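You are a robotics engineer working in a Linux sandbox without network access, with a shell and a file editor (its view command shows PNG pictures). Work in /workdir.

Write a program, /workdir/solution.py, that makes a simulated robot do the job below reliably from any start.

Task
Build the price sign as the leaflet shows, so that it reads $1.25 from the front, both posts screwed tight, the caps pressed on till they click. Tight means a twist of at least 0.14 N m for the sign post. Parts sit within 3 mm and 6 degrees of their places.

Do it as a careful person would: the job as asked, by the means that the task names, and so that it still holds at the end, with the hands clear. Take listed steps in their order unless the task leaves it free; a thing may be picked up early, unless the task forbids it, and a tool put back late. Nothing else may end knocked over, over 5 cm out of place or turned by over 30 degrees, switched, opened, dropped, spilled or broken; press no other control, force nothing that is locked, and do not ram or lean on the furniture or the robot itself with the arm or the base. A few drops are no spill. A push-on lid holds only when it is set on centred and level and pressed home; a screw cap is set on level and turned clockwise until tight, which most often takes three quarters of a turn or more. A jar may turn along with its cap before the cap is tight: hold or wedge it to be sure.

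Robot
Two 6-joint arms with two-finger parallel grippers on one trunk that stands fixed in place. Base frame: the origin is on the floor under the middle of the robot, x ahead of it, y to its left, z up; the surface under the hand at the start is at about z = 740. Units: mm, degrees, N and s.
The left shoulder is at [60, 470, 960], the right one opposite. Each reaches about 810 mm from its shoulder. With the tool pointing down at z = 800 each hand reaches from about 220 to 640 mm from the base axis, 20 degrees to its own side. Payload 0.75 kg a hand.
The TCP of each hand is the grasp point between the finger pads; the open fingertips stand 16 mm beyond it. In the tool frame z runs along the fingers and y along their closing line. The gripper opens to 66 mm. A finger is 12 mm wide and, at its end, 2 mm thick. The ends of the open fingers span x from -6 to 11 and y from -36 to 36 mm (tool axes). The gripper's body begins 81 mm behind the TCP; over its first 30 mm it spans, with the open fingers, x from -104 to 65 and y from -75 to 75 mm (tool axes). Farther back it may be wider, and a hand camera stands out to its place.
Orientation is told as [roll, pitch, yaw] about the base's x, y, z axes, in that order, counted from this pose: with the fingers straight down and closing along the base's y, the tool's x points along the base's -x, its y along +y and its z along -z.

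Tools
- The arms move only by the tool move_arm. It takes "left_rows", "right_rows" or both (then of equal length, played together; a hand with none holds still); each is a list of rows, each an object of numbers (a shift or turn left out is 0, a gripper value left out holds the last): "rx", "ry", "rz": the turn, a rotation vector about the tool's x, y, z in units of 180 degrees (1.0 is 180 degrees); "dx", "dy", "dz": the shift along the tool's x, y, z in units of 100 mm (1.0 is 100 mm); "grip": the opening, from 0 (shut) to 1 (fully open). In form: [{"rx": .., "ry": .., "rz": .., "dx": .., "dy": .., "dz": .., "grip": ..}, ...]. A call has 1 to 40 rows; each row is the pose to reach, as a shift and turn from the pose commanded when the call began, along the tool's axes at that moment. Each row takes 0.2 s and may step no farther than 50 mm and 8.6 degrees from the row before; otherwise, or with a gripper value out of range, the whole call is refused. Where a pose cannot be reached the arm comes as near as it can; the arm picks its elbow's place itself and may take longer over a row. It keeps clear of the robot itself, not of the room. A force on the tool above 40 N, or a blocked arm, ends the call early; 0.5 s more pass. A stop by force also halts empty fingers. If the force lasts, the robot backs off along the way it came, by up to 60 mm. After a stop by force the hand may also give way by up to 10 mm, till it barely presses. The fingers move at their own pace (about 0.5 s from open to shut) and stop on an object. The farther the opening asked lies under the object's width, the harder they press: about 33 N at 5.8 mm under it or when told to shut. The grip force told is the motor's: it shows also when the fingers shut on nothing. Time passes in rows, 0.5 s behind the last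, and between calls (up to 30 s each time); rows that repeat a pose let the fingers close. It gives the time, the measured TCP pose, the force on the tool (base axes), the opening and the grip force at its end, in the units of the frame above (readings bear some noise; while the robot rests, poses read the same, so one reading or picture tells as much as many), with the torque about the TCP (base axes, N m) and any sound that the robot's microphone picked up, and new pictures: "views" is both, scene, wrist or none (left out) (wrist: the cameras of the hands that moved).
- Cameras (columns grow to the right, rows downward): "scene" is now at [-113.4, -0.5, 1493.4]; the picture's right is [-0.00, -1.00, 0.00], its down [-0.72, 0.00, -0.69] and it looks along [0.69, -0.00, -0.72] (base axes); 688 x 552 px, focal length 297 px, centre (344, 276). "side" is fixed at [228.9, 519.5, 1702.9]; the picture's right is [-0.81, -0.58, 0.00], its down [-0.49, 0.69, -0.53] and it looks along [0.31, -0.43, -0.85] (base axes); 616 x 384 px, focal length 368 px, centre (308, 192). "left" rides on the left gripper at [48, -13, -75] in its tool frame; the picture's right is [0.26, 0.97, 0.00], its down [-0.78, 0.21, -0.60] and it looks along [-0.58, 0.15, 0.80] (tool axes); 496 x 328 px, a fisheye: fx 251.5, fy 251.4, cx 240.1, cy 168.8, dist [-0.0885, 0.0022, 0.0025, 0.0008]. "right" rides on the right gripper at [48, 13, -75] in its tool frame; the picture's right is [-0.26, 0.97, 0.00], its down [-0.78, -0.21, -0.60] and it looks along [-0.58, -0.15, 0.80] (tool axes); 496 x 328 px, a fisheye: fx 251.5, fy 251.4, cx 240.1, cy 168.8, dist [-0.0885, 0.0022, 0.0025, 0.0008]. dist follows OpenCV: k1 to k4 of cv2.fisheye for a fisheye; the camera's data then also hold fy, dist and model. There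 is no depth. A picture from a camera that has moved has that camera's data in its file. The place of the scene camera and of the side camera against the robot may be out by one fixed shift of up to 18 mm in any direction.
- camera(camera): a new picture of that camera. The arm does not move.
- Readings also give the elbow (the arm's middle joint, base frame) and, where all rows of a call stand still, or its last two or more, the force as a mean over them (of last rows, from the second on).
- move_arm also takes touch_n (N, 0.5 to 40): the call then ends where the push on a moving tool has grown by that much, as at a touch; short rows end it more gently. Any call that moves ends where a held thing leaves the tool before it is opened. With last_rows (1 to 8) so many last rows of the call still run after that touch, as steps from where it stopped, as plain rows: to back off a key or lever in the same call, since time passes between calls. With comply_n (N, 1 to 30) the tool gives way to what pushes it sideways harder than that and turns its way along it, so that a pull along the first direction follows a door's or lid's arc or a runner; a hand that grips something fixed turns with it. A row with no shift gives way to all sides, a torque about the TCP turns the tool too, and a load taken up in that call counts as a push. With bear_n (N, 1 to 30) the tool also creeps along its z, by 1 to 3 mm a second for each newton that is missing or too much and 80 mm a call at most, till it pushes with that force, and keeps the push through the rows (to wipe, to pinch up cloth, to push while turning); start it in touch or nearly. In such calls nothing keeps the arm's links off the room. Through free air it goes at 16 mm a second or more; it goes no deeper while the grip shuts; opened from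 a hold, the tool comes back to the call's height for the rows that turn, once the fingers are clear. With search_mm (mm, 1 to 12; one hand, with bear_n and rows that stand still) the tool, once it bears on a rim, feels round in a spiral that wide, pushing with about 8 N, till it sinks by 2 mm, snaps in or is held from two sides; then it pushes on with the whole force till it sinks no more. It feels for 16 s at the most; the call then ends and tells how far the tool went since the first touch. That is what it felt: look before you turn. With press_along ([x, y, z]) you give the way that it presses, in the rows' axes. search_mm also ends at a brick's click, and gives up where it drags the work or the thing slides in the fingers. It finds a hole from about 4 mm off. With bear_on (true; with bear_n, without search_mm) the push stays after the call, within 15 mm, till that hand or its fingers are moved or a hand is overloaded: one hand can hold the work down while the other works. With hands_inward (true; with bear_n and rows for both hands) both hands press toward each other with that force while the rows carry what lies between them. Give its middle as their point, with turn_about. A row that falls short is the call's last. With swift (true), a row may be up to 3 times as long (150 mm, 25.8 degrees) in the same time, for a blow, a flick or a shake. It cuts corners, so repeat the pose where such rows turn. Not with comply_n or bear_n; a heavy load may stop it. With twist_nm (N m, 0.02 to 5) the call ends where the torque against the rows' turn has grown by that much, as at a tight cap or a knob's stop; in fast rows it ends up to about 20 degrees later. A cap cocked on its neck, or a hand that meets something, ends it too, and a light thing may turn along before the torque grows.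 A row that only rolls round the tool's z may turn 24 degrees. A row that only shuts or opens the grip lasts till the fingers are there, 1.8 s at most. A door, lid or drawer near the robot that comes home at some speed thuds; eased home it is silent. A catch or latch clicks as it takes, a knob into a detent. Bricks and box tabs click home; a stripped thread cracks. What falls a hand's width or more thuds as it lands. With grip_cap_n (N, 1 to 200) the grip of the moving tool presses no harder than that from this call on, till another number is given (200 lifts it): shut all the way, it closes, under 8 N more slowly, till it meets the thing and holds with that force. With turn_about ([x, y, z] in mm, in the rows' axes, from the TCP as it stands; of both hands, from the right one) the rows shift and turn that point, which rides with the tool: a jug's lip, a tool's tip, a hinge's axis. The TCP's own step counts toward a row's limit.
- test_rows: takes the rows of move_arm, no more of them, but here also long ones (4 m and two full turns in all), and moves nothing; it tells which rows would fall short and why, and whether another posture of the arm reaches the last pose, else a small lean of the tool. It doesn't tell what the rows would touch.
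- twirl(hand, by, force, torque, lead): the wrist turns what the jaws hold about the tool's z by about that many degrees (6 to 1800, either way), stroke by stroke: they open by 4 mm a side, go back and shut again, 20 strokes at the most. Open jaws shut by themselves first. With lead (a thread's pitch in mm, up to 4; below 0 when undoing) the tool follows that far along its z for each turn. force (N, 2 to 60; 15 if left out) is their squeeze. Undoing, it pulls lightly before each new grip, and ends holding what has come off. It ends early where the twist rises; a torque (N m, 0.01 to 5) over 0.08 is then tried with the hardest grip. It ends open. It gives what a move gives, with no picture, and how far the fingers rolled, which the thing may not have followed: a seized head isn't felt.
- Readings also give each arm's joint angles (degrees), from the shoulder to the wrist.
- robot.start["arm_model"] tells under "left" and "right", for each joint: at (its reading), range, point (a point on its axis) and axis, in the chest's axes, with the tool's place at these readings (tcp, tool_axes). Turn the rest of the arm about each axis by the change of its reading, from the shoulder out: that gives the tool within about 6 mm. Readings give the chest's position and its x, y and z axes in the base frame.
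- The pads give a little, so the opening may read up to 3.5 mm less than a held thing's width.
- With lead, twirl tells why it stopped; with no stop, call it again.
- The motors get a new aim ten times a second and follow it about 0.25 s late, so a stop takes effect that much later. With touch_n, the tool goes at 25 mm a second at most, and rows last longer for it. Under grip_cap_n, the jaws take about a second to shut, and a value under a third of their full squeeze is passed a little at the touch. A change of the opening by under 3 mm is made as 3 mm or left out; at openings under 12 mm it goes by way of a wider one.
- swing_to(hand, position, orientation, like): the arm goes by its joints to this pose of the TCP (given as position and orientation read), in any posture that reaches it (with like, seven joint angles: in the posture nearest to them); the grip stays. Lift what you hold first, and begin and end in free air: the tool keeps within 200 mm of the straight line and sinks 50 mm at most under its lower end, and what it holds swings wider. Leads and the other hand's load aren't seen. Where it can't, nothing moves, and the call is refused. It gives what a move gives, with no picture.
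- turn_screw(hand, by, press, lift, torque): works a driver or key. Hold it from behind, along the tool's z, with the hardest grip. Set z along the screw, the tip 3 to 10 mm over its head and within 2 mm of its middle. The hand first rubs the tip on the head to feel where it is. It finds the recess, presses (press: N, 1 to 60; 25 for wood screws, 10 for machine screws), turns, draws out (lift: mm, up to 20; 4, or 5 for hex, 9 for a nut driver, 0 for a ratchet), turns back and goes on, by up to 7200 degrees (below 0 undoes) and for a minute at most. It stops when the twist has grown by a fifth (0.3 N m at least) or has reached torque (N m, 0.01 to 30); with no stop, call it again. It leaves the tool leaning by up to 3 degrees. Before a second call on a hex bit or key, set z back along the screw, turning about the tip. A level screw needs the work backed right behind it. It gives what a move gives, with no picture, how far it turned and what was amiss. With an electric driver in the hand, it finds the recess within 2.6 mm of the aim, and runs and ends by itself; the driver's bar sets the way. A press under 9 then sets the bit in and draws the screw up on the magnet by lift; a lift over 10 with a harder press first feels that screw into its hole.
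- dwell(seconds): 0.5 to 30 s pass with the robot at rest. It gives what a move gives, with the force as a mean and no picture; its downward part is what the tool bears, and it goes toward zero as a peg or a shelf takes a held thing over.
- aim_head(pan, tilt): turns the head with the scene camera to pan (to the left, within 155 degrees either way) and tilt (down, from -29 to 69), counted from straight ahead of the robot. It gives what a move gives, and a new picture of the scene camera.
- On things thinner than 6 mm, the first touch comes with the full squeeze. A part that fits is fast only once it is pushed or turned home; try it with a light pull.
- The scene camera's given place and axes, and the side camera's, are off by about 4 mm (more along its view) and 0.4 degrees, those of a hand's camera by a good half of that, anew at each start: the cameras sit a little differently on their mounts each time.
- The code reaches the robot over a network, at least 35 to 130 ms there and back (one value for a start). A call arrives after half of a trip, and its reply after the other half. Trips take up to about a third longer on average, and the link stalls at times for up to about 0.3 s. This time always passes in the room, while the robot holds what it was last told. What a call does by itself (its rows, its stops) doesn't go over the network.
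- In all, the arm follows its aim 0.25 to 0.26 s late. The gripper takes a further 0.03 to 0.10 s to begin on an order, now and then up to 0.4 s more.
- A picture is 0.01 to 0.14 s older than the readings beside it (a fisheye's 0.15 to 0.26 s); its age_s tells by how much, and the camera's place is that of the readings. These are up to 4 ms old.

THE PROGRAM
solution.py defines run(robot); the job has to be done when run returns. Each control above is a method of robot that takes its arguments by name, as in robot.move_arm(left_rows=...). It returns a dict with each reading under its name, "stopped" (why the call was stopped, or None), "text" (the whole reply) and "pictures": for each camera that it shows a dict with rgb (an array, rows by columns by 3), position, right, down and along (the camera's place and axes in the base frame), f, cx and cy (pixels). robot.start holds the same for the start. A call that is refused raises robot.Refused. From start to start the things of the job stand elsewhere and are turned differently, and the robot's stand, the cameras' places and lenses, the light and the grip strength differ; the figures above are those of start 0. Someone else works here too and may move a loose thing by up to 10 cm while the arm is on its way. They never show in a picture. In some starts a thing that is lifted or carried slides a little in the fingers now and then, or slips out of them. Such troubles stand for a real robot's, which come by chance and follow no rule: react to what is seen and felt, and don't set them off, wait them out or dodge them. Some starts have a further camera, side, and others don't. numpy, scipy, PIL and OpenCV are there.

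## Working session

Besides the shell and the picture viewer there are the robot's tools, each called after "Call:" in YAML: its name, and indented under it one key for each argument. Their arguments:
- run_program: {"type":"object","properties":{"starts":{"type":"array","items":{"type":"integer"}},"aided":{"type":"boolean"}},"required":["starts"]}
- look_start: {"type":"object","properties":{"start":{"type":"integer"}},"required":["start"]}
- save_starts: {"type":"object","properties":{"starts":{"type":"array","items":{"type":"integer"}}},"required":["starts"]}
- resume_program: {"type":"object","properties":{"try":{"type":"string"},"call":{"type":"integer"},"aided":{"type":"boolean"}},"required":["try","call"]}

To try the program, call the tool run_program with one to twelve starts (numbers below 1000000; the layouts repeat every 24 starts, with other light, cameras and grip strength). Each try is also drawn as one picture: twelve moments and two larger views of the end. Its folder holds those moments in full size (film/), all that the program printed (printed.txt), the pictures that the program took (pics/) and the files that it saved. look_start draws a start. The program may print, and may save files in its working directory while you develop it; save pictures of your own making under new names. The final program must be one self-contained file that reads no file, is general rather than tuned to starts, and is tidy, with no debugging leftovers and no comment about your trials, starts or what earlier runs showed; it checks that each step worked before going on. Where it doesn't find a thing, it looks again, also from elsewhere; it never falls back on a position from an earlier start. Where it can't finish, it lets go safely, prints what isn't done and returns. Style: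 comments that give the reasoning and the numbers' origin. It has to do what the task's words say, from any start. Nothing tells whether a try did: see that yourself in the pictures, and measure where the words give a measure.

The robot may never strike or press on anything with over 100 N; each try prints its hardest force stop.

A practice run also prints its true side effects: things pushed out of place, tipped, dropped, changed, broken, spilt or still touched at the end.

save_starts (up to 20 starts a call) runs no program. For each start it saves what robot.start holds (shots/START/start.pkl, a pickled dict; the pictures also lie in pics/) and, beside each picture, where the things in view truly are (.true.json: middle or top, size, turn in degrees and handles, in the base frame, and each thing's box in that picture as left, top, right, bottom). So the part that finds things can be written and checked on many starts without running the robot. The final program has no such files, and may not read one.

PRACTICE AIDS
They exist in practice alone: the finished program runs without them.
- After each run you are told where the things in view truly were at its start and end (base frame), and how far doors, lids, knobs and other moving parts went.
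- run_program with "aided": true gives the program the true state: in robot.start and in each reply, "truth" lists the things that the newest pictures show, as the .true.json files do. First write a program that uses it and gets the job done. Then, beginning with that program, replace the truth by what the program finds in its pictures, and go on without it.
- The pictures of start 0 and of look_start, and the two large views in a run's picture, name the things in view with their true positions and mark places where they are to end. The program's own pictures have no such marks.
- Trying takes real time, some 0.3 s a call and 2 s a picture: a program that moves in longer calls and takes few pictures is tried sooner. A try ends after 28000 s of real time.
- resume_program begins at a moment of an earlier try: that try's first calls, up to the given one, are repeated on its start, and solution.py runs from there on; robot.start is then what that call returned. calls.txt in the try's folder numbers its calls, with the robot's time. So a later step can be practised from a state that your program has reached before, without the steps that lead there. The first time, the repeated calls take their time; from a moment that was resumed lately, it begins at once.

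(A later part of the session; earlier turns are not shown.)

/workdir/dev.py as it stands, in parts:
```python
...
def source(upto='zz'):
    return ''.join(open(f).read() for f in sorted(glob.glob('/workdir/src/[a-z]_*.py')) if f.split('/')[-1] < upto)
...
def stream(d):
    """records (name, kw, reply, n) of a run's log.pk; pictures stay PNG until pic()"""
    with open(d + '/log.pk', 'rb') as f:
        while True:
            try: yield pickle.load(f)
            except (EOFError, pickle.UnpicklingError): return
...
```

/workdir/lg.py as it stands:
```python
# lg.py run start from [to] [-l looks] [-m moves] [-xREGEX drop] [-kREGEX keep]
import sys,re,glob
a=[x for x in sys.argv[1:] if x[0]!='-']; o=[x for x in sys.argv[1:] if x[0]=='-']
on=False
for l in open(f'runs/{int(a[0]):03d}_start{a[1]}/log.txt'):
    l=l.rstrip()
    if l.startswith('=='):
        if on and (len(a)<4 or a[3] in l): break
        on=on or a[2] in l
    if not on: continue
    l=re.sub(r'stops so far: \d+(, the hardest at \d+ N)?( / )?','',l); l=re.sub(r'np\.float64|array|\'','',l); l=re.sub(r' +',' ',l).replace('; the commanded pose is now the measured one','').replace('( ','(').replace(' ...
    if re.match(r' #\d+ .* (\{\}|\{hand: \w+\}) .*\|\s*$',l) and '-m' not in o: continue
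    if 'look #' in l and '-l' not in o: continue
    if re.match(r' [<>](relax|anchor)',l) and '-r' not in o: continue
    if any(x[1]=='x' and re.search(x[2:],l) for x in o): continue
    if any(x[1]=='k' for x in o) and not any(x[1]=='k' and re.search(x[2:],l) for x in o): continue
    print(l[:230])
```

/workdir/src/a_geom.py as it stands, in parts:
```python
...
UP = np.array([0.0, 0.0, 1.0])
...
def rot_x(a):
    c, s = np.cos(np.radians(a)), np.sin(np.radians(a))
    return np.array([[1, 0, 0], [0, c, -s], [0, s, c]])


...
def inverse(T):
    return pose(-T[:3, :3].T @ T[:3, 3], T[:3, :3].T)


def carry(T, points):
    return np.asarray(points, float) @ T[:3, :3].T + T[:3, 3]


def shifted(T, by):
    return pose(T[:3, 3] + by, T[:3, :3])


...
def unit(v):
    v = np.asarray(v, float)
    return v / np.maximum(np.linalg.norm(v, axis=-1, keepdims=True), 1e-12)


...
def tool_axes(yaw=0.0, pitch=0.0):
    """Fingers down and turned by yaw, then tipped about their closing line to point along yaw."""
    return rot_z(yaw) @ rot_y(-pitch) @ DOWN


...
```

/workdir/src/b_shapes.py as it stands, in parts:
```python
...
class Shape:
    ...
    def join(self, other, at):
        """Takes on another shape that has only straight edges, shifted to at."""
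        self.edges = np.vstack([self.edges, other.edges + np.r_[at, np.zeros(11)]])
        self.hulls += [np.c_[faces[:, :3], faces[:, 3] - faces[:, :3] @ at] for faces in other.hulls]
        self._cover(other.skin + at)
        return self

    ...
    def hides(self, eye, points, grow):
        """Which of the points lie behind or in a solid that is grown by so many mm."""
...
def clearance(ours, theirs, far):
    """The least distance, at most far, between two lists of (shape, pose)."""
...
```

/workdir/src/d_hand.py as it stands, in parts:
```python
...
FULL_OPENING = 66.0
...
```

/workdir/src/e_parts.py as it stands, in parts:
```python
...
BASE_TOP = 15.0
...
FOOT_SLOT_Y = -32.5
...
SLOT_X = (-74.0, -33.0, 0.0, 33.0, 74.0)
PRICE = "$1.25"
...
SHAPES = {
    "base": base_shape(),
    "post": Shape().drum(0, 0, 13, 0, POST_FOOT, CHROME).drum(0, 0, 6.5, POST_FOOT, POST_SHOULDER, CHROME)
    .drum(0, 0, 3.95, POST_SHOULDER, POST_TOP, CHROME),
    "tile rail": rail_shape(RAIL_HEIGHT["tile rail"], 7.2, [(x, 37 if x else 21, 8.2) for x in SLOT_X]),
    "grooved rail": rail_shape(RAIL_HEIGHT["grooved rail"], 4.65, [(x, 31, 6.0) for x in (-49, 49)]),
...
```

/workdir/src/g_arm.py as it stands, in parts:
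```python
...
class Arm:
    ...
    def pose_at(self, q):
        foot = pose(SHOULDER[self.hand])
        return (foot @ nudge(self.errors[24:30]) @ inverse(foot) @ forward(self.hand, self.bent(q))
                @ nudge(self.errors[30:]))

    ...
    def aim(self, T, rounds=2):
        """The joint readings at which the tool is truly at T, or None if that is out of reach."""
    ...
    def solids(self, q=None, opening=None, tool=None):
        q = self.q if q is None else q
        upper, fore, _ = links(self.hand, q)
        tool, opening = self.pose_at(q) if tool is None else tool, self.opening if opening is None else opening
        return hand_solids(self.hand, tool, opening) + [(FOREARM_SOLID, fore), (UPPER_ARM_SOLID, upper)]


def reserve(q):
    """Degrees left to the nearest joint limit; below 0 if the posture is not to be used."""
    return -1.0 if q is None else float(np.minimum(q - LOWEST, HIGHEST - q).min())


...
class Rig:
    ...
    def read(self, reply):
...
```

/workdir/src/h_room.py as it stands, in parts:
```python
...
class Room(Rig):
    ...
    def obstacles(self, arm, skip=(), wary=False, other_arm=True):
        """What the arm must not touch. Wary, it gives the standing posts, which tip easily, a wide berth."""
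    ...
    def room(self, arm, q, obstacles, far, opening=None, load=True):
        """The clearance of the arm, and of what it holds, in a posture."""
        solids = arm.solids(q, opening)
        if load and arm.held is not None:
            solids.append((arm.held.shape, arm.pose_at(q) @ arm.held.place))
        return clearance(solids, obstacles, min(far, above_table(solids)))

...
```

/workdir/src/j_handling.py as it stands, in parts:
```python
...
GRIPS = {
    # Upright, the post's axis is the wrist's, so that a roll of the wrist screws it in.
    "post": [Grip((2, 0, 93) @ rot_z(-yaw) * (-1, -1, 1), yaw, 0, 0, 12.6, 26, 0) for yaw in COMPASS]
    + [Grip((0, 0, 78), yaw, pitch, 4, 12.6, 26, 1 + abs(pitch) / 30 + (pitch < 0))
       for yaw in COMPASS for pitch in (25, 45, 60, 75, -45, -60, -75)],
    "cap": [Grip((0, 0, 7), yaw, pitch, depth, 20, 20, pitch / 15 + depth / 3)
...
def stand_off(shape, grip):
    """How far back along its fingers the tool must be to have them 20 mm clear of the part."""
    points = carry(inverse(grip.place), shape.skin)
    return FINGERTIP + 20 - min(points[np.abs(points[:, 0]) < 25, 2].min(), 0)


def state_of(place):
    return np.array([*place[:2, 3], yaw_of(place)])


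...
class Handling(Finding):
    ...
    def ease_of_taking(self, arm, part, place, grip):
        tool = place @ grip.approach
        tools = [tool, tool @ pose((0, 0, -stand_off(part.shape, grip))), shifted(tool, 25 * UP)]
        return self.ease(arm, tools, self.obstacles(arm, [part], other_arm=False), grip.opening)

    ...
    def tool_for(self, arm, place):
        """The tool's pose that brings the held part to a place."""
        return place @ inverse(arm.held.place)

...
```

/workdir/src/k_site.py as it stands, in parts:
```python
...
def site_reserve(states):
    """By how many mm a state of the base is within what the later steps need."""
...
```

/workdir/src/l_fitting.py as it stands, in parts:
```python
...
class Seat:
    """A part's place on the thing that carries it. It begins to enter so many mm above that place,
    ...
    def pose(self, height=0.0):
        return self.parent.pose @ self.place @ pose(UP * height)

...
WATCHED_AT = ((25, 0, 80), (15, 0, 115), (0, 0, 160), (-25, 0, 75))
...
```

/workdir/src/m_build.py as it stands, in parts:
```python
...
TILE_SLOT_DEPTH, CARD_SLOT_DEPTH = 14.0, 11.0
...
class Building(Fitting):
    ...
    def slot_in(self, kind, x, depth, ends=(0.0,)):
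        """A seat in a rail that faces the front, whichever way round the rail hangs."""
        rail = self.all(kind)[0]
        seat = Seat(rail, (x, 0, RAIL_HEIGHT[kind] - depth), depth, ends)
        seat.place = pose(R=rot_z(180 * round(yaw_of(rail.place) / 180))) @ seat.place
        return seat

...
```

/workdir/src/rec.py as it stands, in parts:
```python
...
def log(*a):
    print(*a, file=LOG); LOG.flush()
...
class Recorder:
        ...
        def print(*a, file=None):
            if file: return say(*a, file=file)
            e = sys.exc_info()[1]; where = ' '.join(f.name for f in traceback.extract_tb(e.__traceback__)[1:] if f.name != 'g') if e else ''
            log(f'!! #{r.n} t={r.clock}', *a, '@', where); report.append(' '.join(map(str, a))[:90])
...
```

```bash
cd /workdir && python - <<'E'
import re,glob
import numpy as np
for f in sorted(glob.glob('/workdir/runs/020_*/log.txt')):
    step=None;out=[]
    for l in open(f):
        if l.startswith('=='): step=l[3:].split('#')[0].strip().replace('the ','').replace('screwing on ','')
        if '<watch' in l:
            v=np.array([float(x) for x in re.findall(r'\[([-0-9., ]+)\]',l)[0].replace(',',' ').split()])
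            out.append(f"{step[:9]}:{np.linalg.norm(v):.0f}")
    print(f[-10:-8],' '.join(out))
E
cat dev.py | cut -c1-220; sed -n 1,60p mock.py | cut -c1-220
```

```text
60 right pos:115 left post:116 tile rail:90 tile '$':115 tile '1':114 tile '.':115 tile '2':116 tile '5':116 grooved r:87 right cap:156 left cap:164 header ca:159 foot card:604
61 right pos:159 left post:116 tile rail:88 tile '$':160 tile '1':114 tile '.':118 tile '2':113 tile '5':161 grooved r:84 right cap:160 left cap:156 header ca:159 foot card:580
62 right pos:116 left post:162 tile rail:115 tile '$':160 tile '1':159 tile '.':159 tile '2':159 tile '5':182 grooved r:83 right cap:159 left cap:159 header ca:161 foot card:161
63 right pos:117 left post:160 tile rail:120 tile '$':160 tile '1':111 tile '.':157 tile '2':119 tile '5':161 grooved r:113 right cap:165 left cap:162 header ca:303 foot card:319
64 right pos:117 left post:116 tile rail:117 tile '$':114 tile '1':161 tile '.':160 tile '2':160 tile '5':181 grooved r:110 right cap:163 left cap:159 header ca:85 foot card:159
65 right pos:159 left post:117 tile rail:87 tile '1':113 tile '2':217 tile '5':249
66 right pos:117 left post:160 tile rail:86 tile rail:113 tile '$':159 tile '1':162 tile '.':160 tile '2':160 tile '5':181 grooved r:82 right cap:156 left cap:160 header ca:169 header ca:155 foot card:581
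67 right pos:159 left post:161 tile rail:89 tile '$':116 tile '1':158 tile '.':182 tile '2':207 tile '5':161 grooved r:114 right cap:161 left cap:163 header ca:160 foot card:160
68 right pos:159 left post:115 tile rail:118 tile '$':157 tile '1':114 tile '.':115 tile '2':159 tile '5':182 grooved r:116 right cap:163 left cap:161 header ca:303 foot card:572
69 right pos:159 left post:160 tile rail:120 tile '$':112 tile '1':133 tile '.':156 tile '2':183 tile '5':161 grooved r:115 right cap:157 left cap:157 header ca:164 foot card:631 foot card:603
70 right pos:160 left post:115 tile rail:120 tile '$':117 tile '1':116 tile '.':158 tile '2':176 tile '5':159 grooved r:87 right cap:160 left cap:167 header ca:161 foot card:598
71 right pos:117 left post:161 tile rail:120 tile '$':114 tile '1':158 tile '.':159 tile '2':159 tile '5':181 grooved r:114 right cap:269 left cap:157 header ca:161 foot card:160
import pickle, zlib, glob, sys, json, time
import numpy as np
np.set_printoptions(precision=2, suppress=True, linewidth=200)
def source(upto='zz'):
    return ''.join(open(f).read() for f in sorted(glob.glob('/workdir/src/[a-z]_*.py')) if f.split('/')[-1] < upto)
def loadlog(d):
    return pickle.loads(zlib.decompress(open(d + '/log.pkz', 'rb').read()))
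def draw(view, outlines, scale=2, gamma=0.7, crop=None):
    import cv2
    im = (255 * (view.rgb[..., ::-1] / 255) ** gamma).astype(np.uint8)
    im[~view.usable] = (im[~view.usable] * 0.6 + np.array([40, 0, 40])).astype(np.uint8)
    im = cv2.resize(im, None, fx=scale, fy=scale, interpolation=cv2.INTER_CUBIC)
    for o in outlines:
        ok = (o.weights * (np.abs(o.offsets) < 1.0)).max(1) > 0.15 if hasattr(o, 'weights') and len(o.pixels) else np.ones(len(o.pixels), bool)
        for p, g in zip(o.pixels, ok):
            cv2.circle(im, tuple(np.round(((p + .5) * scale - .5) * 16).astype(int)), 12, (0, 255, 0) if g else (255, 0, 255), -1, cv2.LINE_AA, 4)
    if crop is not None:
        x, y, w, h = crop; im = im[int(y * scale):int((y + h) * scale), int(x * scale):int((x + w) * scale)]
    return im
def sheet(ims, cols, out='/workdir/v/a.png'):
    import cv2
    H = max(i.shape[0] for i in ims); W = max(i.shape[1] for i in ims)
    ims = [cv2.copyMakeBorder(i, 0, H - i.shape[0], 0, W - i.shape[1], 0) for i in ims]
    while len(ims) % cols: ims.append(np.zeros_like(ims[0]))
    cv2.imwrite(out, np.vstack([np.hstack(ims[i:i + cols]) for i in range(0, len(ims), cols)]))
def scatter(x, y, xl=None, yl=None, c=None, title='', W=260, H=300, line=False):
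    import cv2
    x, y = np.asarray(x, float), np.asarray(y, float); xl = xl or (x.min(), x.max() + 1e-9); yl = yl or (y.min(), y.max() + 1e-9)
    im = np.full((H, W, 3), 255, np.uint8); P = lambda a, b: (int((a - xl[0]) / (xl[1] - xl[0]) * (W - 1)), int((yl[1] - b) / (yl[1] - yl[0]) * (H - 1)))
    def ticks(l): st = 10 ** np.floor(np.log10((l[1] - l[0]) / 2)); st *= 1 if (l[1] - l[0]) / st < 9 else 2 if (l[1] - l[0]) / st < 15 else 5; return np.arange(np.ceil(l[0] / st), l[1] / st) * st
    for t in ticks(xl): cv2.line(im, P(t, yl[0]), P(t, yl[1]), (225,) * 3 if abs(t) > 1e-9 else (150,) * 3); cv2.putText(im, '%g' % t, (P(t, 0)[0] + 1, H - 3), 0, .33, (0, 0, 0))
    for t in ticks(yl): cv2.line(im, P(xl[0], t), P(xl[1], t), (225,) * 3 if abs(t) > 1e-9 else (150,) * 3); cv2.putText(im, '%g' % t, (2, P(0, t)[1] - 1), 0, .33, (0, 0, 0))
    c = np.zeros(len(x)) if c is None else np.asarray(c, float); c = cv2.applyColorMap((255 * (c - c.min()) / (np.ptp(c) + 1e-9)).astype(np.uint8)[None], cv2.COLORMAP_JET)[0]
    for a, b, k in zip(x, y, c): cv2.circle(im, P(a, b), 2, tuple(int(v) for v in k), -1)
    if line: cv2.polylines(im, [np.array([P(a, b) for a, b in zip(x, y)])], False, (0, 0, 0))
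    cv2.putText(im, title, (30, 12), 0, .4, (0, 0, 0)); cv2.rectangle(im, (0, 0), (W - 1, H - 1), (0, 0, 0)); return im
def stream(d):
    """records (name, kw, reply, n) of a run's log.pk; pictures stay PNG until pic()"""
    with open(d + '/log.pk', 'rb') as f:
        while True:
            try: yield pickle.load(f)
            except (EOFError, pickle.UnpicklingError): return
def pic(p):
    import cv2
    return dict(p, rgb=cv2.imdecode(p['rgb'], 1))
# offline kinematic mock: python mock.py 'code using R' layouts...
from dev import *; exec(source()); from lay import things; import traceback
KINDS = {'sign base': 'base', 'sign post': 'post', 'post cap': 'cap', 'tile rail': 'tile rail', 'grooved rail': 'grooved rail'}
class Mock:
    class Refused(Exception): pass
    def __init__(s):
        s.cmd={h:forward(h,REST[h]+sag(h,REST[h])) for h in HANDS}; s.q={h:REST[h].copy() for h in HANDS}; s.w={h:66. for h in HANDS}; s.clock=0; s.n=0; s.strain={h:0 for h in HANDS}; s.start=s.reply()
    def reply(s):
        r=dict(clock=s.clock,stopped=None,text='',pictures={})
        for h in HANDS:
            T=forward(h,s.q[h]); r[h+'_position']=T[:3,3]; r[h+'_orientation']=Rotation.from_matrix(T[:3,:3]@DOWN).as_euler('xyz',degrees=True); r[h+'_joint angles']=np.insert(s.q[h],2,0); r[h+'_grip_width']=s.w[h]; r[h+
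        return r
    def move_arm(s,**k):
        s.n+=1
        for h in HANDS:
            rows=k.get(h+'_rows')
            if rows:
                assert len(rows)<=40; prev=pose(); s.clock+=.2*len(rows)+.6
                for w in rows:
                    T=nudge(np.array([w[k] for k in("dx","dy","dz","rx","ry","rz")])*sigmas(100.,180.)); g=gap(prev,T); prev=T
                    assert length(g[:3])<=50 and (length(g[3:])<=8.6 or length(g[:5])<.01 and abs(g[5])<=24),g
                    if 'grip' in w: s.w[h]=w['grip']*66
                s.cmd[h]=s.cmd[h]@T
        return s.reply()
    def dwell(s,seconds): s.n+=1; s.clock+=seconds+.4; return s.reply()
def patch():
    f0=Rig.follow
    def follow(self,arm,path,*a,**k):
        assert all(q is not None for q in path)
        self.robot.q[arm.hand]=np.array(path[-1]); out=f0(self,arm,path,*a,**k)
        if k.get('push') is not None and abs(k['push'][2])>10: self.clicks+=1
        return 'torque' if 'twist_nm' in k else out
    Rig.follow=follow
    def look(self,*arms):
        self.call('dwell',seconds=.5)
        for b in self.all('post'):
            if b.parent is self.base: b.place=b.place.copy(); b.place[2,3]=POST_SEAT
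        return {b:1. for b in self.bodies}
    Finding.look=look
    def clasp(self,arm,grip,what): self.grip(arm,grip.width); V and print('   %s takes %s yaw %d pitch %d at %s t=%d'%(arm.hand,what,grip.yaw,grip.pitch,grip.point,self.robot.clock)); LOG.append(what[:2]+what[-1]+':'+arm
    Handling.clasp=clasp
    r0=Building.roll
    def roll(self,arm,to,**k):
        r0(self,arm,to,**k); self.robot.q[arm.hand][5]=to; self.read(self.robot.reply()); return 'torque' if k else None
    Building.roll=roll
V=False; LOG=[]
def world(s,cls,seed=0):
    R=cls(Mock()); rng=np.random.default_rng(seed+s)
    for a in R.arms.values():
        a.command=R.robot.cmd[a.hand]
        if seed: a.errors[:]=rng.normal(size=len(ARM_SIGMAS))*ARM_SIGMAS; a.refresh()
    for t in things(s):
        x,y,_=t['centre']; n=t['name']
        if n in KINDS: R.add(KINDS[n],standing(x,y,t['yaw']),np.zeros(6))
        if n=='five tile':
            rack=R.add('rack',standing(588,y-78,-90),np.zeros(6))
            for (k,p),sign in zip(CONTENTS['rack'],'53$.271'): R.tiles[sign]=R.add(k,pose(p),np.zeros(6),rack)
        if n=='red header card':
            st=R.add('stand',standing(638,y,-90),np.zeros(6)); R.add('header card',pose((0,22,4.5)),np.zeros(6),st); R.add('foot card',pose((0,-22,4.5)),np.zeros(6),st)
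    for b in R.bodies: b.checked=True
```

```bash
cd /workdir && cat > jb.py <<'E'
# helper: load the Job as it was before the study of picture n
from dev import *; exec(source()); import io
def job_at(run,start,n):
    for name,kw,r,k in stream(f'/workdir/runs/{run:03d}_start{start}'):
        if name=='note' and kw=='before' and r[0]>=n:
            class U(pickle.Unpickler):
                def persistent_load(self,k): return globals()[k[1]] if k[0]=='g' else SHAPES[k[1]] if k[0]=='s' else None if k[0]=='r' else []
            return U(io.BytesIO(zlib.decompress(r[2]))).load()
E
cat > t73.py <<'E'
exec(open('jb.py').read())
R=job_at(20,int(sys.argv[1]),int(sys.argv[2])); self=R; worker=R.left; arm=R.right
seat=Seat(R.base,(0,FOOT_SLOT_Y,BASE_TOP-CARD_SLOT_DEPTH),CARD_SLOT_DEPTH); lean=pose(R=rot_x(18.5))
goal=lambda h: R.tool_for(worker,seat.pose(seat.entry)@lean@pose(UP*h))
tools=[goal(10),goal(0)]; point=carry(seat.pose(seat.entry),(0,0,0))
print('base',state_of(R.base.pose),'left q',worker.q,'point',point, 'tool',tools[0])
postures=[worker.aim(T,1) for T in tools]; busy=[s for q in postures for s in worker.solids(q,FULL_OPENING)]
print('cam in base frame',carry(inverse(R.base.pose),(tools[0]@worker.camera.place)[:3,3]))
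print('room of worker',[R.room(worker,q,R.obstacles(worker,other_arm=False),30,3,load=False) for q in postures])
sight=unit((point-(tools[0]@worker.camera.place)[:3,3])*(1,1,0))
screens=busy+[(b.shape,b.pose) for b in R.bodies if b is not worker.held]
obst=R.obstacles(arm,other_arm=False); import collections; C=collections.Counter(); ok=[]
for yaw in range(0,360,15):
  for pitch in (20,35,50,62,72):
    for at in WATCHED_AT+((0,0,210),):
        q=arm.aim(pose(point,tool_axes(yaw,pitch))@pose(np.negative(at)),1)
        if reserve(q)<=3: C['reach']+=1; continue
        eye=(arm.pose_at(q)@arm.camera.place)[:3,3]; near=point+16*unit(eye-point)
        r1=R.room(arm,q,obst,25); r2=clearance(arm.solids(q),busy,30); h=any(s.hides(carry(inverse(T),eye),carry(inverse(T),[near]),2)[0] for s,T in screens)
        C[(r1>=25,r2>=30,not h)]+=1
        if r1>=20 and r2>=20 and not h: ok.append((yaw,pitch,at,round(r1),round(r2),carry(inverse(R.base.pose),eye).round()))
print(C)
for o in ok[:40]: print(o)
E
python t73.py 61 759; cat src/d_hand.py
```

```text
base [342.07  95.76 -13.76] left q [ 63.95  48.45  60.86 -12.52  82.82  56.71] point [334.3   64.13 754.73] tool [[ -0.97   0.23   0.1  332.3 ]
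 [  0.25   0.92   0.32  43.32]
 [ -0.02   0.33  -0.94 815.04]
 [  0.     0.     0.     1.  ]]
cam in base frame [-47.06 -90.73 142.58]
room of worker [np.float64(14.496502091838067), np.float64(11.357119157452814)]
Counter({'reach': 401, (np.False_, np.False_, True): 79, (True, np.False_, True): 39, (np.False_, np.False_, False): 31, (True, np.False_, False): 23, (np.False_, True, True): 16, (True, True, True): 9, (np.False_, True, False): 2})
(0, 50, (0, 0, 210), 25, 30, array([-244.,  -80.,  161.]))
(15, 50, (0, 0, 210), 25, 30, array([-223., -142.,  161.]))
(30, 50, (0, 0, 210), 25, 30, array([-187., -196.,  161.]))
(45, 50, (0, 0, 210), 25, 24, array([-138., -239.,  161.]))
(90, 62, (0, 0, 160), 25, 26, array([  44., -257.,   83.]))
(90, 62, (0, 0, 210), 25, 30, array([  55., -300.,  107.]))
(90, 72, (0, 0, 160), 23, 30, array([  46., -265.,   42.]))
(90, 72, (0, 0, 210), 25, 30, array([  57., -311.,   58.]))
(105, 62, (0, 0, 160), 25, 24, array([ 101., -238.,   83.]))
(105, 62, (0, 0, 210), 25, 30, array([ 122., -277.,  106.]))
(105, 72, (0, 0, 160), 23, 30, array([ 105., -245.,   42.]))
(105, 72, (0, 0, 210), 25, 30, array([ 128., -287.,   57.]))
(120, 62, (0, 0, 160), 25, 27, array([ 151., -205.,   82.]))
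(120, 62, (0, 0, 210), 25, 30, array([ 181., -237.,  106.]))
(120, 72, (0, 0, 160), 23, 30, array([ 156., -211.,   42.]))
(120, 72, (0, 0, 210), 25, 30, array([ 189., -245.,   57.]))
(135, 50, (0, 0, 210), 25, 22, array([ 207., -170.,  160.]))
# ---------------------------------------------------------------------------
# The gripper. A finger's points are (x, distance from its pad, z) in the tool's frame,
# triangulated from the hand cameras' pictures at several openings.
# ---------------------------------------------------------------------------

MOUNT = {"left": pose((48.0, -13.0, -75.0), rot_z(75.15) @ rot_x(-36.64)),
         "right": pose((48.0, 13.0, -75.0), rot_z(104.85) @ rot_x(-36.64))}
FULL_OPENING = 66.0
# Straight stretches of a finger's outline: from, to, outward direction.
FINGER_LINES = (((9.22, 3.52, 13.99), (17.89, 21.85, -28.78), (0.5, 0.7, 0.5)),
                ((9.57, 0.11, 16.99), (-0.41, 0.0, 16.71), (0.0, -1.0, 0.5)),
                ((-0.95, 0.0, 17.12), (-13.9, 3.59, -18.5), (-0.5, -1.0, 0.0)),
                ((-15.59, 4.06, -23.38), (-24.9, 6.68, -49.33), (-0.5, -1.0, 0.0)))
FINGER_BLADE = ((9.6, 0, 17), (-0.6, 0, 17), (9, 2.3, 17), (-0.6, 2.3, 17), (20, 26, -38), (-20, 26, -38),
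                (21, 4, -40), (-33, 8, -72), (21, 6, -72), (21, 27, -72), (-33, 27, -72))
FINGER_KNUCKLE = [(20 + 9.5 * np.cos(a), y, -51 + 9.5 * np.sin(a)) for a in np.arange(10) * np.pi / 5 for y in (5, 26)]


def finger_shape(side):
    shape, mirror = Shape(), np.array([1.0, side, 1.0])
    for a, b, out in FINGER_LINES:
        to_eye = unit(MOUNT["left"][:3, 3] * (1, 0, 1) - a)
        shape.line(a * mirror, b * mirror, (0.3 * unit(out) + to_eye) * mirror, (0.3 * unit(out) - to_eye) * mirror,
                   DARK)
    return shape


FINGER_OUTLINE = {side: finger_shape(side) for side in (-1, 1)}
FINGER_SOLID = {side: Shape().solid(np.array(FINGER_BLADE) * (1, side, 1), 8).solid(
    np.array(FINGER_KNUCKLE) * (1, side, 1), 12) for side in (-1, 1)}
# Behind the fingers: their bar, the motor, the bracket that stands out, and the wrist.
PALM_SOLID = (Shape().block((-25, 22), (-75, 75), (-111, -80), 12).block((-40, 20), (-20, 20), (-140, -85), 20)
              .block((-107, -40), (-26, 26), (-133, -92), 14).block((-32, 32), (-32, 32), (-228, -140), 20))
LENS_SOLID = Shape().block((-17, 17), (-17, 17), (-20, 8), 12)
UPPER_ARM_SOLID = Shape().block((-35, 35), (-45, 45), (-30, 330), 30).block((0, 90), (-50, 50), (265, 335), 30)
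FOREARM_SOLID = Shape().block((-28, 28), (-36, 36), (0, FOREARM + 20), 20)


def finger_solids(tool, opening):
    return [(FINGER_SOLID[side], tool @ pose((0, side * opening / 2, 0))) for side in (-1, 1)]


def hand_solids(hand, tool, opening):
    return finger_solids(tool, opening) + [(PALM_SOLID, tool), (LENS_SOLID, tool @ pose(MOUNT[hand][:3, 3]))]


def mask_fingers(view, mount, opening):
    """Takes the camera's own fingers, with a margin of about 3 pixels, out of the usable picture."""
    rows, columns = np.mgrid[0:view.height:2, 0:view.width:2]
    far = view.rays(np.c_[columns.ravel(), rows.ravel()] + 0.5) * 500
    hidden = np.zeros(len(far), bool)
    for shape, place in finger_solids(inverse(mount), opening):
        back = inverse(place)
        hidden |= shape.hides(back[:3, 3], carry(back, far), 0.3)
    hidden = cv2.dilate(hidden.reshape(rows.shape).astype(np.uint8), np.ones((3, 3), np.uint8))
    view.usable &= np.kron(hidden, np.ones((2, 2), np.uint8))[:view.height, :view.width] == 0
```

```bash
cd /workdir && python lg.py 20 65 "== bringing the grooved" | grep -v "check_hold\|slide\|nudge" | cut -c1-190 | head -60; cat src/k_site.py | sed -n 1,110p
```

```text
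== bringing the grooved rail within reach #337 t=532.0 cpu=117
 >take #337 t=532.0 (right, grooved rail, ([0., 0., 11.]), 0, 0, est [376.8 -228. 751.1] true@337 [383.0, -227.0, 751.0] yaw -57.0 tilt 0)
 <clasp #347 t=550.7 (grooved rail, 21.5, 33.3)
 <take #350 t=553.5 (21.5, [0.73 0.56 -0.84 1.40 0.01 0.13])
 >set_down #350 t=553.5 (right, grooved rail, ([300., -20., -60.]))
# ---------------------------------------------------------------------------
# Bringing the base to where both arms can work on it. It is too wide for the fingers,
# so it is slid over the table by its studs.
# ---------------------------------------------------------------------------

# The left arm must stand upright over both studs, and the right one must face the slots.
SITE = (355.0, 118.0, -28.0)
STUDS = np.array([(-STUD_X, STUD_Y), (STUD_X, STUD_Y)])
BASE_HALF = np.array([132.0, 47.5])
FRICTION_RADIUS = 131.0  # the base rubs on its corners; this decides how it swings behind a stud
SLIDING_FORCE = 9.0
REGRIP_COST, CLEARING_COST = 200.0, 700.0  # in mm of sliding


def on_base(states, points):
    """Where points of the base lie for each of its states (x, y, yaw)."""
    c, s = np.cos(np.radians(states[:, 2:3])), np.sin(np.radians(states[:, 2:3]))
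    x, y = np.asarray(points, float).T
    return np.stack([states[:, 0:1] + c * x - s * y, states[:, 1:2] + s * x + c * y], -1)


def from_base(states, points):
    """For each state of the base, how far each point lies from it."""
    c, s = np.cos(np.radians(states[:, 2:3])), np.sin(np.radians(states[:, 2:3]))
    x, y = points[:, 0] - states[:, 0:1], points[:, 1] - states[:, 1:2]
    return np.hypot(np.maximum(np.abs(c * x + s * y) - BASE_HALF[0], 0),
                    np.maximum(np.abs(c * y - s * x) - BASE_HALF[1], 0))


BASE_CORNERS = BASE_HALF * [(1, 1), (1, -1), (-1, -1), (-1, 1)]


def site_reserve(states):
    """By how many mm a state of the base is within what the later steps need."""
    left = 578 - length(on_base(states, STUDS) - SHOULDER["left"][:2]).max(1)
    wrists = on_base(states, [(x, STUD_Y - 141) for x in SLOT_X[::4]])  # the right one's, pitched by 45 degrees
    right = 548 - length(wrists - SHOULDER["right"][:2]).max(1)  # the screwing draws the base up to 18 mm away
    deck = on_base(states, BASE_CORNERS)[..., 0].min(1) - 200
    return np.min([left, right, deck, 2 * (20 - np.abs(wrap(states[:, 2] - SITE[2])))], 0)


def slides():
    """Short pulls at either stud: the stud, the pull's length, and, in the base's frame,
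    the base's step (x, y, yaw) and the force that it takes (x, y)."""
    found = []
    for stud, reach, angle in itertools.product((0, 1), (24.0, 9.0), np.radians(COMPASS)):
        across = np.array([-STUDS[stud, 1], STUDS[stud, 0]])
        pull = reach * np.array([np.cos(angle), np.sin(angle)])
        # Dry friction: the base turns by the pull's moment over the friction radius squared.
        force = np.linalg.solve(np.eye(2) + np.outer(across, across) / FRICTION_RADIUS ** 2, pull)
        yaw = np.degrees(across @ force / FRICTION_RADIUS ** 2)
        found.append((stud, reach, *(STUDS[stud] + pull - rot_z(yaw)[:2, :2] @ STUDS[stud]), yaw,
                      *(SLIDING_FORCE * force / np.hypot(length(force), across @ force / FRICTION_RADIUS))))
    return np.array(found)


SLIDES = slides()


def plan_slide(start, fixed, loose, barred):
    """A* over the base's states. loose lists (points, berth, is tall) of things that can be cleared away;
    no stud can be taken near the points in barred. Gives the states, the slides between them,
    and the indices of the things in the way."""
    steps, first = SLIDES, np.array([start])
    berths = [min(berth, from_base(first, points).min() - 2) for points, berth, _ in loose]
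    wall = min(12, from_base(first, fixed).min() - 2)
    deck = min(205, on_base(first, BASE_CORNERS)[..., 0].min() - 2)
    site = on_base(np.array([SITE]), STUDS)
    nodes = np.zeros((1000000, 9))  # x, y, yaw, stud, things hit (bits), cost, parent, is a goal, last slide
    nodes[0], count = (*start, -1, 0, 0, -1, 0, 0), 1
    cheapest = np.full((100, 100, 72, 2), np.inf)  # for cells of 10 mm and 5 degrees
    waiting, guesses = np.array([0]), np.zeros(1)
    while len(waiting) and count < len(nodes) - 300 * len(steps):
        order = np.argsort(guesses)
        now = min(300, np.sum(guesses <= guesses[order[0]] + 25))
        batch, waiting, guesses = waiting[order[:now]], waiting[order[now:]], guesses[order[now:]]
        if nodes[batch, 7].any():
            way = [nodes[batch[nodes[batch, 7] > 0][0]]]
            while way[0][6] >= 0:
                way.insert(0, nodes[int(way[0][6])])
            way = np.array(way)
            return way[:, :3], steps[way[1:, 8].astype(int)], [i for i in range(len(loose)) if int(way[-1, 4]) >> i & 1]
        old, step = np.repeat(nodes[batch], len(steps), 0), np.tile(steps, (len(batch), 1))
        new = np.c_[on_base(nodes[batch], steps[:, 2:4]).reshape(-1, 2), old[:, 2] + step[:, 4], step[:, 0], old[:, 4:6],
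                    np.repeat(batch, len(steps)), 0 * old[:, 0], np.tile(np.arange(len(steps)), len(batch))]
        held = np.where(step[:, :1] == 0, *on_base(new, STUDS).swapaxes(0, 1))
        reach = np.min([length(held - SHOULDER[hand][:2]) for hand in HANDS], 0)
        # The fingers have to be set anew for another stud, and also where the force takes another line.
        change = 1 - np.abs(np.sum(unit(step[:, 5:]) * unit(steps[old[:, 8].astype(int), 5:]), 1))
        new[:, 5] += (step[:, 1] * (1 + np.maximum(reach - 570, 0) / 60) + 2
                      + REGRIP_COST * np.where(old[:, 3] == step[:, 0], 0.6 * np.sqrt(np.abs(change)), 1))
        cells = np.ravel_multi_index(np.round(new[:, :4] / (10, 10, 5, 1)).astype(int).T, cheapest.shape, "wrap")
        corners = on_base(new, BASE_CORNERS)[..., 0]
        keep = ((new[:, 5] < cheapest.flat[cells] - 10) & (reach < 700) & (held[:, 0] > 245) & (corners.min(1) > deck)
                & (corners.max(1) < 740))
        for point in barred:
            keep &= (old[:, 3] == step[:, 0]) | (length(held - point) > 60)
        keep[keep] = from_base(new[keep], fixed).min(1) > wall
        new, held, cells = new[keep], held[keep], cells[keep]
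        studs, goal, hit = on_base(new, STUDS), site_reserve(new) > 8, new[:, 4].astype(int)
        for i, (points, berth, tall) in enumerate(loose):
            near = from_base(new, points).min(1) < np.where(goal, berth + 6, berths[i])
            if tall:  # in the way of the hand as well
                near |= np.where(goal, length(studs - points.mean(0)).min(1), length(held - points.mean(0))) < 80
            new[:, 5] += CLEARING_COST * (near & (hit >> i & 1 == 0))
            hit |= near.astype(int) << i
        new[:, 4], new[:, 7] = hit, goal
        order = np.argsort(new[:, 5])
        order = order[np.unique(cells[order], return_index=True)[1]]
        order = order[new[order, 5] < cheapest.flat[cells[order]] - 10]
```

```bash
cd /workdir && awk '/== bringing the grooved/{p=1} p' runs/020_start65/log.txt | grep -v "check_hold\|slide \|nudge\|look #" | cut -c1-170 | sed -n 6,60p
```

```text
== the tile '$' #360 t=572.1 cpu=121
!! #360 t=572.1 the tile '$': no grip on the tile suits @ slot_tile fetch_for fetch
 >get_clear #360 t=572.1 []
!! #363 t=573.8 the tile '$': no grip on the tile suits @ slot_tile fetch_for fetch
 >get_clear #363 t=573.8 []
!! #366 t=576.2 the tile '$': no grip on the tile suits @ slot_tile fetch_for fetch
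 >get_clear #366 t=576.2 []
!! #369 t=577.9 the tile '$': no grip on the tile suits @ slot_tile fetch_for fetch
FAILED the tile '$'
== the tile '1' #369 t=577.9 cpu=124
 >take #369 t=577.9 ('right', 'tile', array([ 0.,  0., 66.]), 90, 32, 'est [ 646.  -294.1  811.7] true@369 [653.0, -292.0, 812.0] yaw -90.0 tilt 0')
 <clasp #380 t=593.1 ('tile', 34.8, 32.9)
 <take #383 t=596.0 (34.8, '[2.46 0.13 2.50 0.40 -0.19 0.27]')
 <watch #386 t=610.5 (array([-20.62,  75.06,  82.41]), array([ 0.19, -0.74, -0.65]))
 >enter #390 t=613.9 right tile 14.0 7
 >relax #398 t=620.2 ('right', array([67.25, 49.94, 49.3 ,  1.11, 44.11,  5.6 ]), 'F', [-1.0, -1.9, 2.0], 'T', [0.16, 0.04, 0.01], 'w', 34.8)
 <is_home #404 t=625.5 ('tile', np.True_, '[-0.04 0.15 0.31 -0.01 0.20 -0.10]', 'est [318.1 158.4 838.4] true@404 [323.0, 158.0, 838.0] yaw -28.0 tilt 1')
== the tile '.' #404 t=625.5 cpu=128
!! #404 t=625.5 the tile '.': no grip on the point tile suits @ slot_tile fetch_for fetch
 >get_clear #404 t=625.5 []
!! #408 t=629.5 the tile '.': no grip on the point tile suits @ slot_tile fetch_for fetch
 >get_clear #408 t=629.5 []
!! #411 t=631.6 the tile '.': no grip on the point tile suits @ slot_tile fetch_for fetch
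 >get_clear #411 t=631.6 []
!! #414 t=633.4 the tile '.': no grip on the point tile suits @ slot_tile fetch_for fetch
FAILED the tile '.'
== the tile '2' #414 t=633.4 cpu=131
 >take #414 t=633.4 ('right', 'tile', array([ 0.,  0., 66.]), 90, 32, 'est [ 646.6 -189.8  811.8] true@414 [653.0, -188.0, 812.0] yaw -90.0 tilt 0')
 <clasp #424 t=648.5 ('tile', 34.8, 33.2)
 <take #427 t=651.5 (34.8, '[-0.57 -0.09 0.83 -1.05 -0.23 1.06]')
 <watch #428 t=658.3 (array([-95.57, 152.49, 120.86]), array([ 0.19, -0.74, -0.65]))
 >enter #432 t=661.9 right tile 14.0 7
 >relax #444 t=671.3 ('right', array([61.07, 49.73, 49.8 ,  3.46, 44.96, -1.26]), 'F', [0.6, 1.0, 3.2], 'T', [-0.17, 0.14, 0.01], 'w', 34.8)
 <is_home #450 t=677.2 ('tile', np.True_, '[-0.20 -0.14 -0.60 -0.96 0.21 -0.24]', 'est [376.2 126.5 837.5] true@450 [381.0, 126.0, 838.0] yaw -29.0 tilt 0')
== the tile '5' #450 t=677.2 cpu=138
 >take #450 t=677.2 ('right', 'tile', array([ 0.,  0., 66.]), 90, 32, 'est [ 582.1 -163.4  779.6] true@450 [588.0, -162.0, 780.0] yaw -90.0 tilt 0')
 <clasp #460 t=691.7 ('tile', 34.8, 33.0)
 <take #463 t=694.6 (34.8, '[-1.44 0.02 -0.79 0.05 -0.55 0.13]')
 <watch #464 t=699.6 (array([-131.77,  172.57,  121.35]), array([ 0.19, -0.74, -0.65]))
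 >enter #469 t=705.7 right tile 14.0 7
!! #623 t=862.3 the tile '5': a straight move is out of reach @ slot_tile enter enter steer slide
 >get_clear #623 t=862.3 []
 >take #626 t=864.8 ('right', 'tile', array([ 0.,  0., 66.]), 90, 32, 'est [414.4 106.8 859.3] true@626 [419.0, 105.0, 857.0] yaw -27.0 tilt 7')
 <take #628 t=867.0 (34.8, '[1.48 -0.02 -1.50 -0.51 -14.43 -0.04]')
!! #628 t=867.0 the tile '5': a pose is out of the right arm's reach @ slot_tile bring travel
 >get_clear #628 t=867.0 []
 >take #631 t=868.6 ('right', 'tile', array([ 0.,  0., 66.]), 90, 32, 'est [414.5 106.9 859.4] true@631 [419.0, 105.0, 857.0] yaw -27.0 tilt 7')
 <take #633 t=870.9 (34.8, '[1.55 -0.07 -1.50 -0.54 -14.51 0.02]')
!! #633 t=870.9 the tile '5': a pose is out of the right arm's reach @ slot_tile bring travel
 >get_clear #633 t=870.9 []
 >take #636 t=872.5 ('right', 'tile', array([ 0.,  0., 66.]), 90, 32, 'est [414.7 106.9 859.1] true@636 [419.0, 105.0, 857.0] yaw -27.0 tilt 7')
 <take #638 t=874.6 (34.8, '[1.53 -0.07 -1.54 -0.54 -14.47 -0.07]')
!! #638 t=874.6 the tile '5': a pose is out of the right arm's reach @ slot_tile bring travel
FAILED the tile '5'
== finish #638 t=874.6
```

```bash
cd /workdir && cat > t74.py <<'E'
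exec(open('jb.py').read())
R=job_at(20,int(sys.argv[1]),int(sys.argv[2])); self=R; arm=R.right
print('base',state_of(R.base.pose),'errors',arm.errors[:6],arm.errors[24:30], 'site',site_reserve(state_of(R.base.pose)[None]))
for sign,x in zip(PRICE,SLOT_X):
    tile,seat=R.tiles[sign],R.slot_in('tile rail',x,TILE_SLOT_DEPTH)
    print(sign,tile.pose[:3,3].round())
    for g in GRIPS[tile.kind]:
        tool=seat.pose(seat.entry+8)@g.place; tools=[tool,shifted(tool,15*UP),tool@pose((0,0,-stand_off(tile.shape,g)+15))]
        qs=[arm.aim(T,1) for T in tools]; obs=R.obstacles(arm,[tile],other_arm=False)
        t2=tile.pose@g.approach; q2=[arm.aim(T,1) for T in (t2,t2@pose((0,0,-stand_off(tile.shape,g))),shifted(t2,25*UP))]
        print('  ',g.pitch,'take',R.ease_of_taking(arm,tile,tile.pose,g),[round(reserve(q)) for q in q2],None if q2[0] is None else q2[0].round(),round(clearance(arm.solids(q2[0],g.opening),obs,20),1) if q2[0] is not None else None,'| put',[round(reserve(q)) for q in qs],None if qs[0] is None else qs[0].round(),round(clearance(arm.solids(qs[0],g.width),obs,20),1) if qs[0] is not None else None)
E
python t74.py 65 362; awk '/== the tile .5/{p=1} p' runs/020_start65/log.txt | grep "check_hold\|slide \|nudge" | head -50 | cut -c1-130
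```

```text
base [340.25 129.87 -28.81] errors [ 0.48 -0.13 -0.06 -1.3   3.59  1.61] [ 4.95  0.59 -2.45 -0.18 -0.05  0.  ] site [1.7]
$ [ 582. -267.  743.]
   32 take None [5, 7, 8] [ 26.  34.  94. -31.  23.  51.] -0.0 | put [17, 17, 21] [73. 50. 46. -7. 49. 14.] 5.6
   38 take None [0, 2, 2] [ 27.  33.  98. -50.  18.  71.] 0.3 | put [19, 21, 18] [ 73.  46.  57. -11.  37.  18.] 5.6
   44 take None [-1, 0, 0] [ 28.  33. 102. -77.  17.  98.] 0.7 | put [8, 10, 8] [ 74.  43.  65. -17.  26.  24.] 5.5
   50 take None [2, 3, 1] [  29.   34.  106. -101.   20.  122.] 1.0 | put [-1, 0, -2] [ 74.  41.  72. -30.  17.  36.] 6.1
   56 take None [8, 9, 6] [  30.   35.  109. -117.   26.  139.] 1.2 | put [-8, -7, -8] [ 75.  40.  77. -57.  10.  64.] 7.2
1 [ 647. -294.  776.]
   32 take 2.636473385440524 [13, 15, 16] [ 20.  39.  78. -17.  31.  31.] 2.0 | put [19, 19, 23] [69. 48. 50. -4. 46.  9.] 20
   38 take 1.2592360590917555 [5, 6, 8] [ 21.  37.  84. -29.  23.  43.] 2.1 | put [16, 18, 16] [69. 44. 60. -7. 34. 12.] 20
   44 take None [-2, -1, 1] [ 21.  36.  89. -48.  16.  62.] 2.4 | put [5, 7, 5] [ 70.  41.  68. -12.  23.  16.] 20
   50 take None [-4, -3, -3] [ 22.  36.  93. -78.  14.  92.] 2.8 | put [-5, -3, -5] [ 70.  40.  75. -23.  13.  27.] 20
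   56 take None [-1, 0, -2] [  23.   36.   97. -107.   17.  122.] 3.2 | put [-12, -11, -13] [ 70.  39.  80. -54.   6.  59.] 20
. [ 582. -320.  743.]
   32 take None [0, 2, 3] [ 20.  31. 100. -29.  18.  44.] 8.2 | put [20, 21, 24] [66. 47. 52. -2. 45.  4.] 20
   38 take None [-6, -4, -4] [ 21.  30. 104. -53.  12.  69.] 8.6 | put [15, 17, 15] [66. 43. 62. -4. 33.  6.] 20
   44 take None [-6, -5, -6] [ 21.  30. 108. -90.  12. 106.] 9.0 | put [4, 6, 4] [66. 40. 70. -7. 22.  9.] 20
   50 take None [-1, -1, -3] [  22.   31.  112. -118.   17.  135.] 9.2 | put [-6, -4, -7] [ 66.  39.  76. -14.  12.  16.] 20
   56 take 2.382444517378655 [6, 8, 4] [  23.   32.  115. -133.   24.  150.] 9.3 | put [-15, -14, -16] [ 66.  38.  81. -46.   3.  48.] 20
2 [ 647. -190.  776.]
   32 take 3.626684655832894 [19, 25, 21] [ 30.  48.  60. -21.  42.  41.] 2.4 | put [20, 21, 24] [62. 47. 53.  0. 44. -0.] 20
   38 take 3.1560618610501097 [16, 17, 19] [ 31.  46.  67. -31.  34.  51.] 2.4 | put [14, 17, 14] [62. 43. 63. -0. 32.  0.] 20
   44 take 2.188708986676591 [10, 11, 12] [ 32.  44.  73. -45.  28.  64.] 2.3 | put [3, 5, 3] [62. 40. 71. -1. 21.  1.] 20
   50 take 1.6664521643815242 [7, 8, 8] [ 33.  44.  78. -62.  25.  82.] 2.3 | put [-7, -5, -8] [62. 38. 77. -3. 11.  3.] 20
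   56 take 1.6883965147553657 [7, 8, 7] [ 34.  44.  82. -82.  25. 102.] 2.3 | put [-18, -16, -18] [ 62.  38.  82. -29.   0.  29.] 20
5 [ 582. -164.  744.]
   32 take 3.527599437804982 [16, 18, 19] [ 36.  43.  77. -30.  34.  56.] 4.0 | put [20, 21, 24] [58. 47. 53.  4. 44. -6.] 6.2
   38 take 2.7021084200115437 [11, 13, 14] [ 38.  42.  82. -43.  29.  70.] 3.9 | put [15, 17, 15] [58. 43. 63.  5. 33. -7.] 6.3
   44 take 2.2856225888419512 [9, 10, 10] [ 39.  41.  86. -60.  27.  86.] 3.8 | put [4, 6, 3] [58. 40. 70.  7. 22. -9.] 6.2
   50 take 2.3008920901156023 [9, 11, 10] [ 40.  42.  89. -77.  27. 104.] 3.6 | put [-7, -5, -8] [ 58.  39.  77.  11.  11. -14.] 6.5
   56 take 2.6970861946771563 [12, 14, 12] [ 41.  42.  92. -92.  30. 119.] 3.5 | put [-17, -15, -18] [ 58.  38.  82.  44.   1. -47.] 8.3
     check_hold #472 [1.17 0.50 21.32 0.25 4.00 -0.28] sd [0.20 0.20 0.21] F [0.7, 1.0, 3.4] w 34.8
     slide #473 [0.20 -0.67 17.66 -0.06 3.94 0.09] sd  F [0.5, 1.4, 5.0] w 34.8
     slide #474 [-2.80 -0.01 11.83 0.22 3.96 0.46] sd  F [-7.2, -10.9, 5.3] w 34.8
     check_hold #477 [-2.16 0.47 11.94 0.23 3.96 0.34] sd [0.19 0.36 0.23] F [-8.7, -11.2, 5.0] w 34.8
     nudge #478 [-1.73 0.72 11.33 0.59 3.65 0.57] sd  F [6.3, 13.4, 5.9] w 34.8
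     check_hold #481 [-1.54 0.90 11.26 0.53 3.62 0.54] sd [0.19 0.38 0.22] F [6.8, 13.8, 5.9] w 34.8
     nudge #482 [-0.95 1.01 10.80 0.73 3.44 0.01] sd  F [8.1, 14.4, 5.3] w 34.8
     check_hold #485 [-0.95 0.59 10.87 0.86 3.38 -0.08] sd [0.19 0.38 0.22] F [7.6, 14.2, 5.8] w 34.8
     nudge #486 [-1.34 -0.67 11.05 0.33 3.56 0.68] sd  F [-11.2, -14.5, 5.7] w 34.8
     check_hold #489 [-1.21 0.88 11.10 1.52 3.55 0.54] sd [0.19 0.37 0.23] F [-10.1, -10.5, 5.3] w 34.8
     slide #490 [-0.72 -0.63 19.65 -0.05 3.98 -0.10] sd  F [-10.0, -16.1, -0.9] w 34.8
     check_hold #493 [-0.26 0.00 20.50 0.42 4.05 0.13] sd [0.19 0.19 0.20] F [-10.5, -15.6, -1.2] w 34.8
     slide #494 [-0.02 0.25 20.30 0.42 4.04 0.03] sd  F [-3.1, -5.1, 2.1] w 34.8
     slide #495 [-2.26 0.68 12.22 0.39 4.00 0.52] sd  F [-5.2, -5.5, 8.4] w 34.8
     check_hold #498 [-2.00 0.84 11.87 0.41 3.93 0.57] sd [0.19 0.37 0.23] F [-3.3, -4.8, 7.8] w 34.8
     nudge #499 [-1.30 0.01 11.52 0.44 3.56 -0.16] sd  F [11.5, 18.8, 0.3] w 34.8
     check_hold #502 [-1.55 0.29 11.75 0.54 3.63 -0.30] sd [0.19 0.38 0.23] F [5.2, 11.5, -1.2] w 34.8
     nudge #503 [-1.68 -0.13 11.44 0.47 3.75 0.93] sd  F [-0.9, 1.8, 10.6] w 34.8
     check_hold #506 [-1.65 1.07 11.39 1.48 3.77 0.82] sd [0.19 0.37 0.23] F [-4.3, -3.6, 10.4] w 34.8
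     nudge #507 [-1.42 0.17 11.03 0.51 3.67 -0.42] sd  F [-10.9, -13.3, 6.4] w 34.8
     check_hold #510 [-1.20 1.16 11.18 1.50 3.45 -0.58] sd [0.19 0.37 0.24] F [-10.6, -12.4, 7.9] w 34.8
     slide #511 [-0.15 -1.08 18.64 -0.29 4.03 -0.24] sd  F [-10.9, -16.8, -2.3] w 34.8
     check_hold #514 [-0.21 -1.17 18.59 -0.59 4.15 -0.30] sd [0.19 0.19 0.20] F [-11.1, -15.9, -1.0] w 34.8
     slide #515 [-0.32 -0.21 17.55 -0.29 4.15 -0.28] sd  F [14.5, 20.3, 0.2] w 34.8
     slide #516 [-2.50 2.13 12.49 0.89 3.93 0.31] sd  F [11.6, 19.6, 0.8] w 34.8
     check_hold #519 [-2.28 1.81 12.12 1.06 3.80 0.22] sd [0.19 0.36 0.24] F [11.3, 18.0, 0.1] w 34.8
     nudge #520 [-1.49 0.46 11.07 0.84 3.35 0.72] sd  F [-11.1, -11.5, 6.1] w 34.8
     check_hold #523 [-1.32 1.25 11.21 1.22 3.30 0.70] sd [0.19 0.37 0.23] F [-10.1, -10.3, 6.5] w 34.8
     nudge #524 [-1.30 0.61 11.17 0.82 3.28 0.35] sd  F [-6.7, -6.7, 6.7] w 34.8
     check_hold #527 [-1.20 1.33 11.17 1.44 3.28 0.46] sd [0.19 0.37 0.24] F [-9.5, -11.3, 6.9] w 34.8
     nudge #528 [-1.21 0.45 11.10 0.72 3.29 0.60] sd  F [-1.8, 0.2, 10.1] w 34.8
     check_hold #531 [-1.25 1.30 10.91 1.39 3.32 0.68] sd [0.18 0.38 0.24] F [-0.3, 2.1, 10.1] w 34.8
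     slide #532 [0.04 -0.28 19.28 -0.34 3.95 -0.04] sd  F [-12.7, -17.3, -1.5] w 34.8
     check_hold #535 [0.03 -0.70 19.32 -0.37 4.06 -0.14] sd [0.19 0.19 0.21] F [-2.7, -2.7, 0.9] w 34.8
     slide #536 [0.58 0.17 17.46 0.06 3.81 -0.14] sd  F [14.7, 21.9, 0.4] w 34.8
     slide #537 [-1.79 2.07 12.01 0.56 3.73 0.18] sd  F [7.8, 12.4, 6.4] w 34.8
     check_hold #540 [-1.91 1.53 11.81 0.41 3.62 0.05] sd [0.19 0.36 0.26] F [6.8, 12.5, 6.6] w 34.8
     nudge #541 [-1.90 -0.67 12.19 0.48 3.67 0.95] sd  F [2.9, 7.0, -2.3] w 34.8
     check_hold #544 [-1.92 0.01 12.14 0.86 3.68 0.51] sd [0.19 0.37 0.25] F [2.3, 5.5, -2.4] w 34.8
     nudge #545 [-1.72 0.51 11.06 0.77 3.57 0.24] sd  F [0.5, 4.5, 12.8] w 34.8
     check_hold #548 [-1.41 1.29 11.23 1.28 3.52 0.53] sd [0.19 0.37 0.24] F [-1.4, 1.4, 12.3] w 34.8
     nudge #549 [-1.52 -0.06 11.13 0.76 3.43 0.43] sd  F [-1.0, -0.7, 9.2] w 34.8
     check_hold #552 [-1.31 0.76 11.25 1.52 3.40 0.22] sd [0.19 0.37 0.25] F [-2.5, -0.3, 9.3] w 34.8
     slide #553 [-1.59 -1.44 19.26 -0.19 4.07 -0.13] sd  F [-11.9, -16.8, -1.9] w 34.8
     check_hold #556 [-1.43 -2.10 18.91 -0.33 4.04 -0.29] sd [0.19 0.19 0.22] F [-11.5, -17.3, -2.2] w 34.8
     slide #557 [-1.94 -0.65 18.97 -0.05 3.99 0.32] sd  F [-12.1, -17.8, -1.5] w 34.8
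     check_hold #560 [-1.51 -0.65 18.73 -0.28 3.91 0.61] sd [0.16 0.19 0.20] F [-12.0, -15.8, -1.5] w 34.8
     slide #561 [-1.02 -0.20 16.33 -0.10 3.97 0.08] sd  F [14.2, 21.9, -1.1] w 34.8
     slide #562 [-2.15 3.29 14.37 0.91 3.90 0.34] sd  F [12.1, 18.5, 2.5] w 34.8
     check_hold #565 [-1.57 1.55 14.34 -1.19 3.52 -0.13] sd [1.28 0.75 0.47] F [11.5, 18.6, 3.0] w 34.8
```

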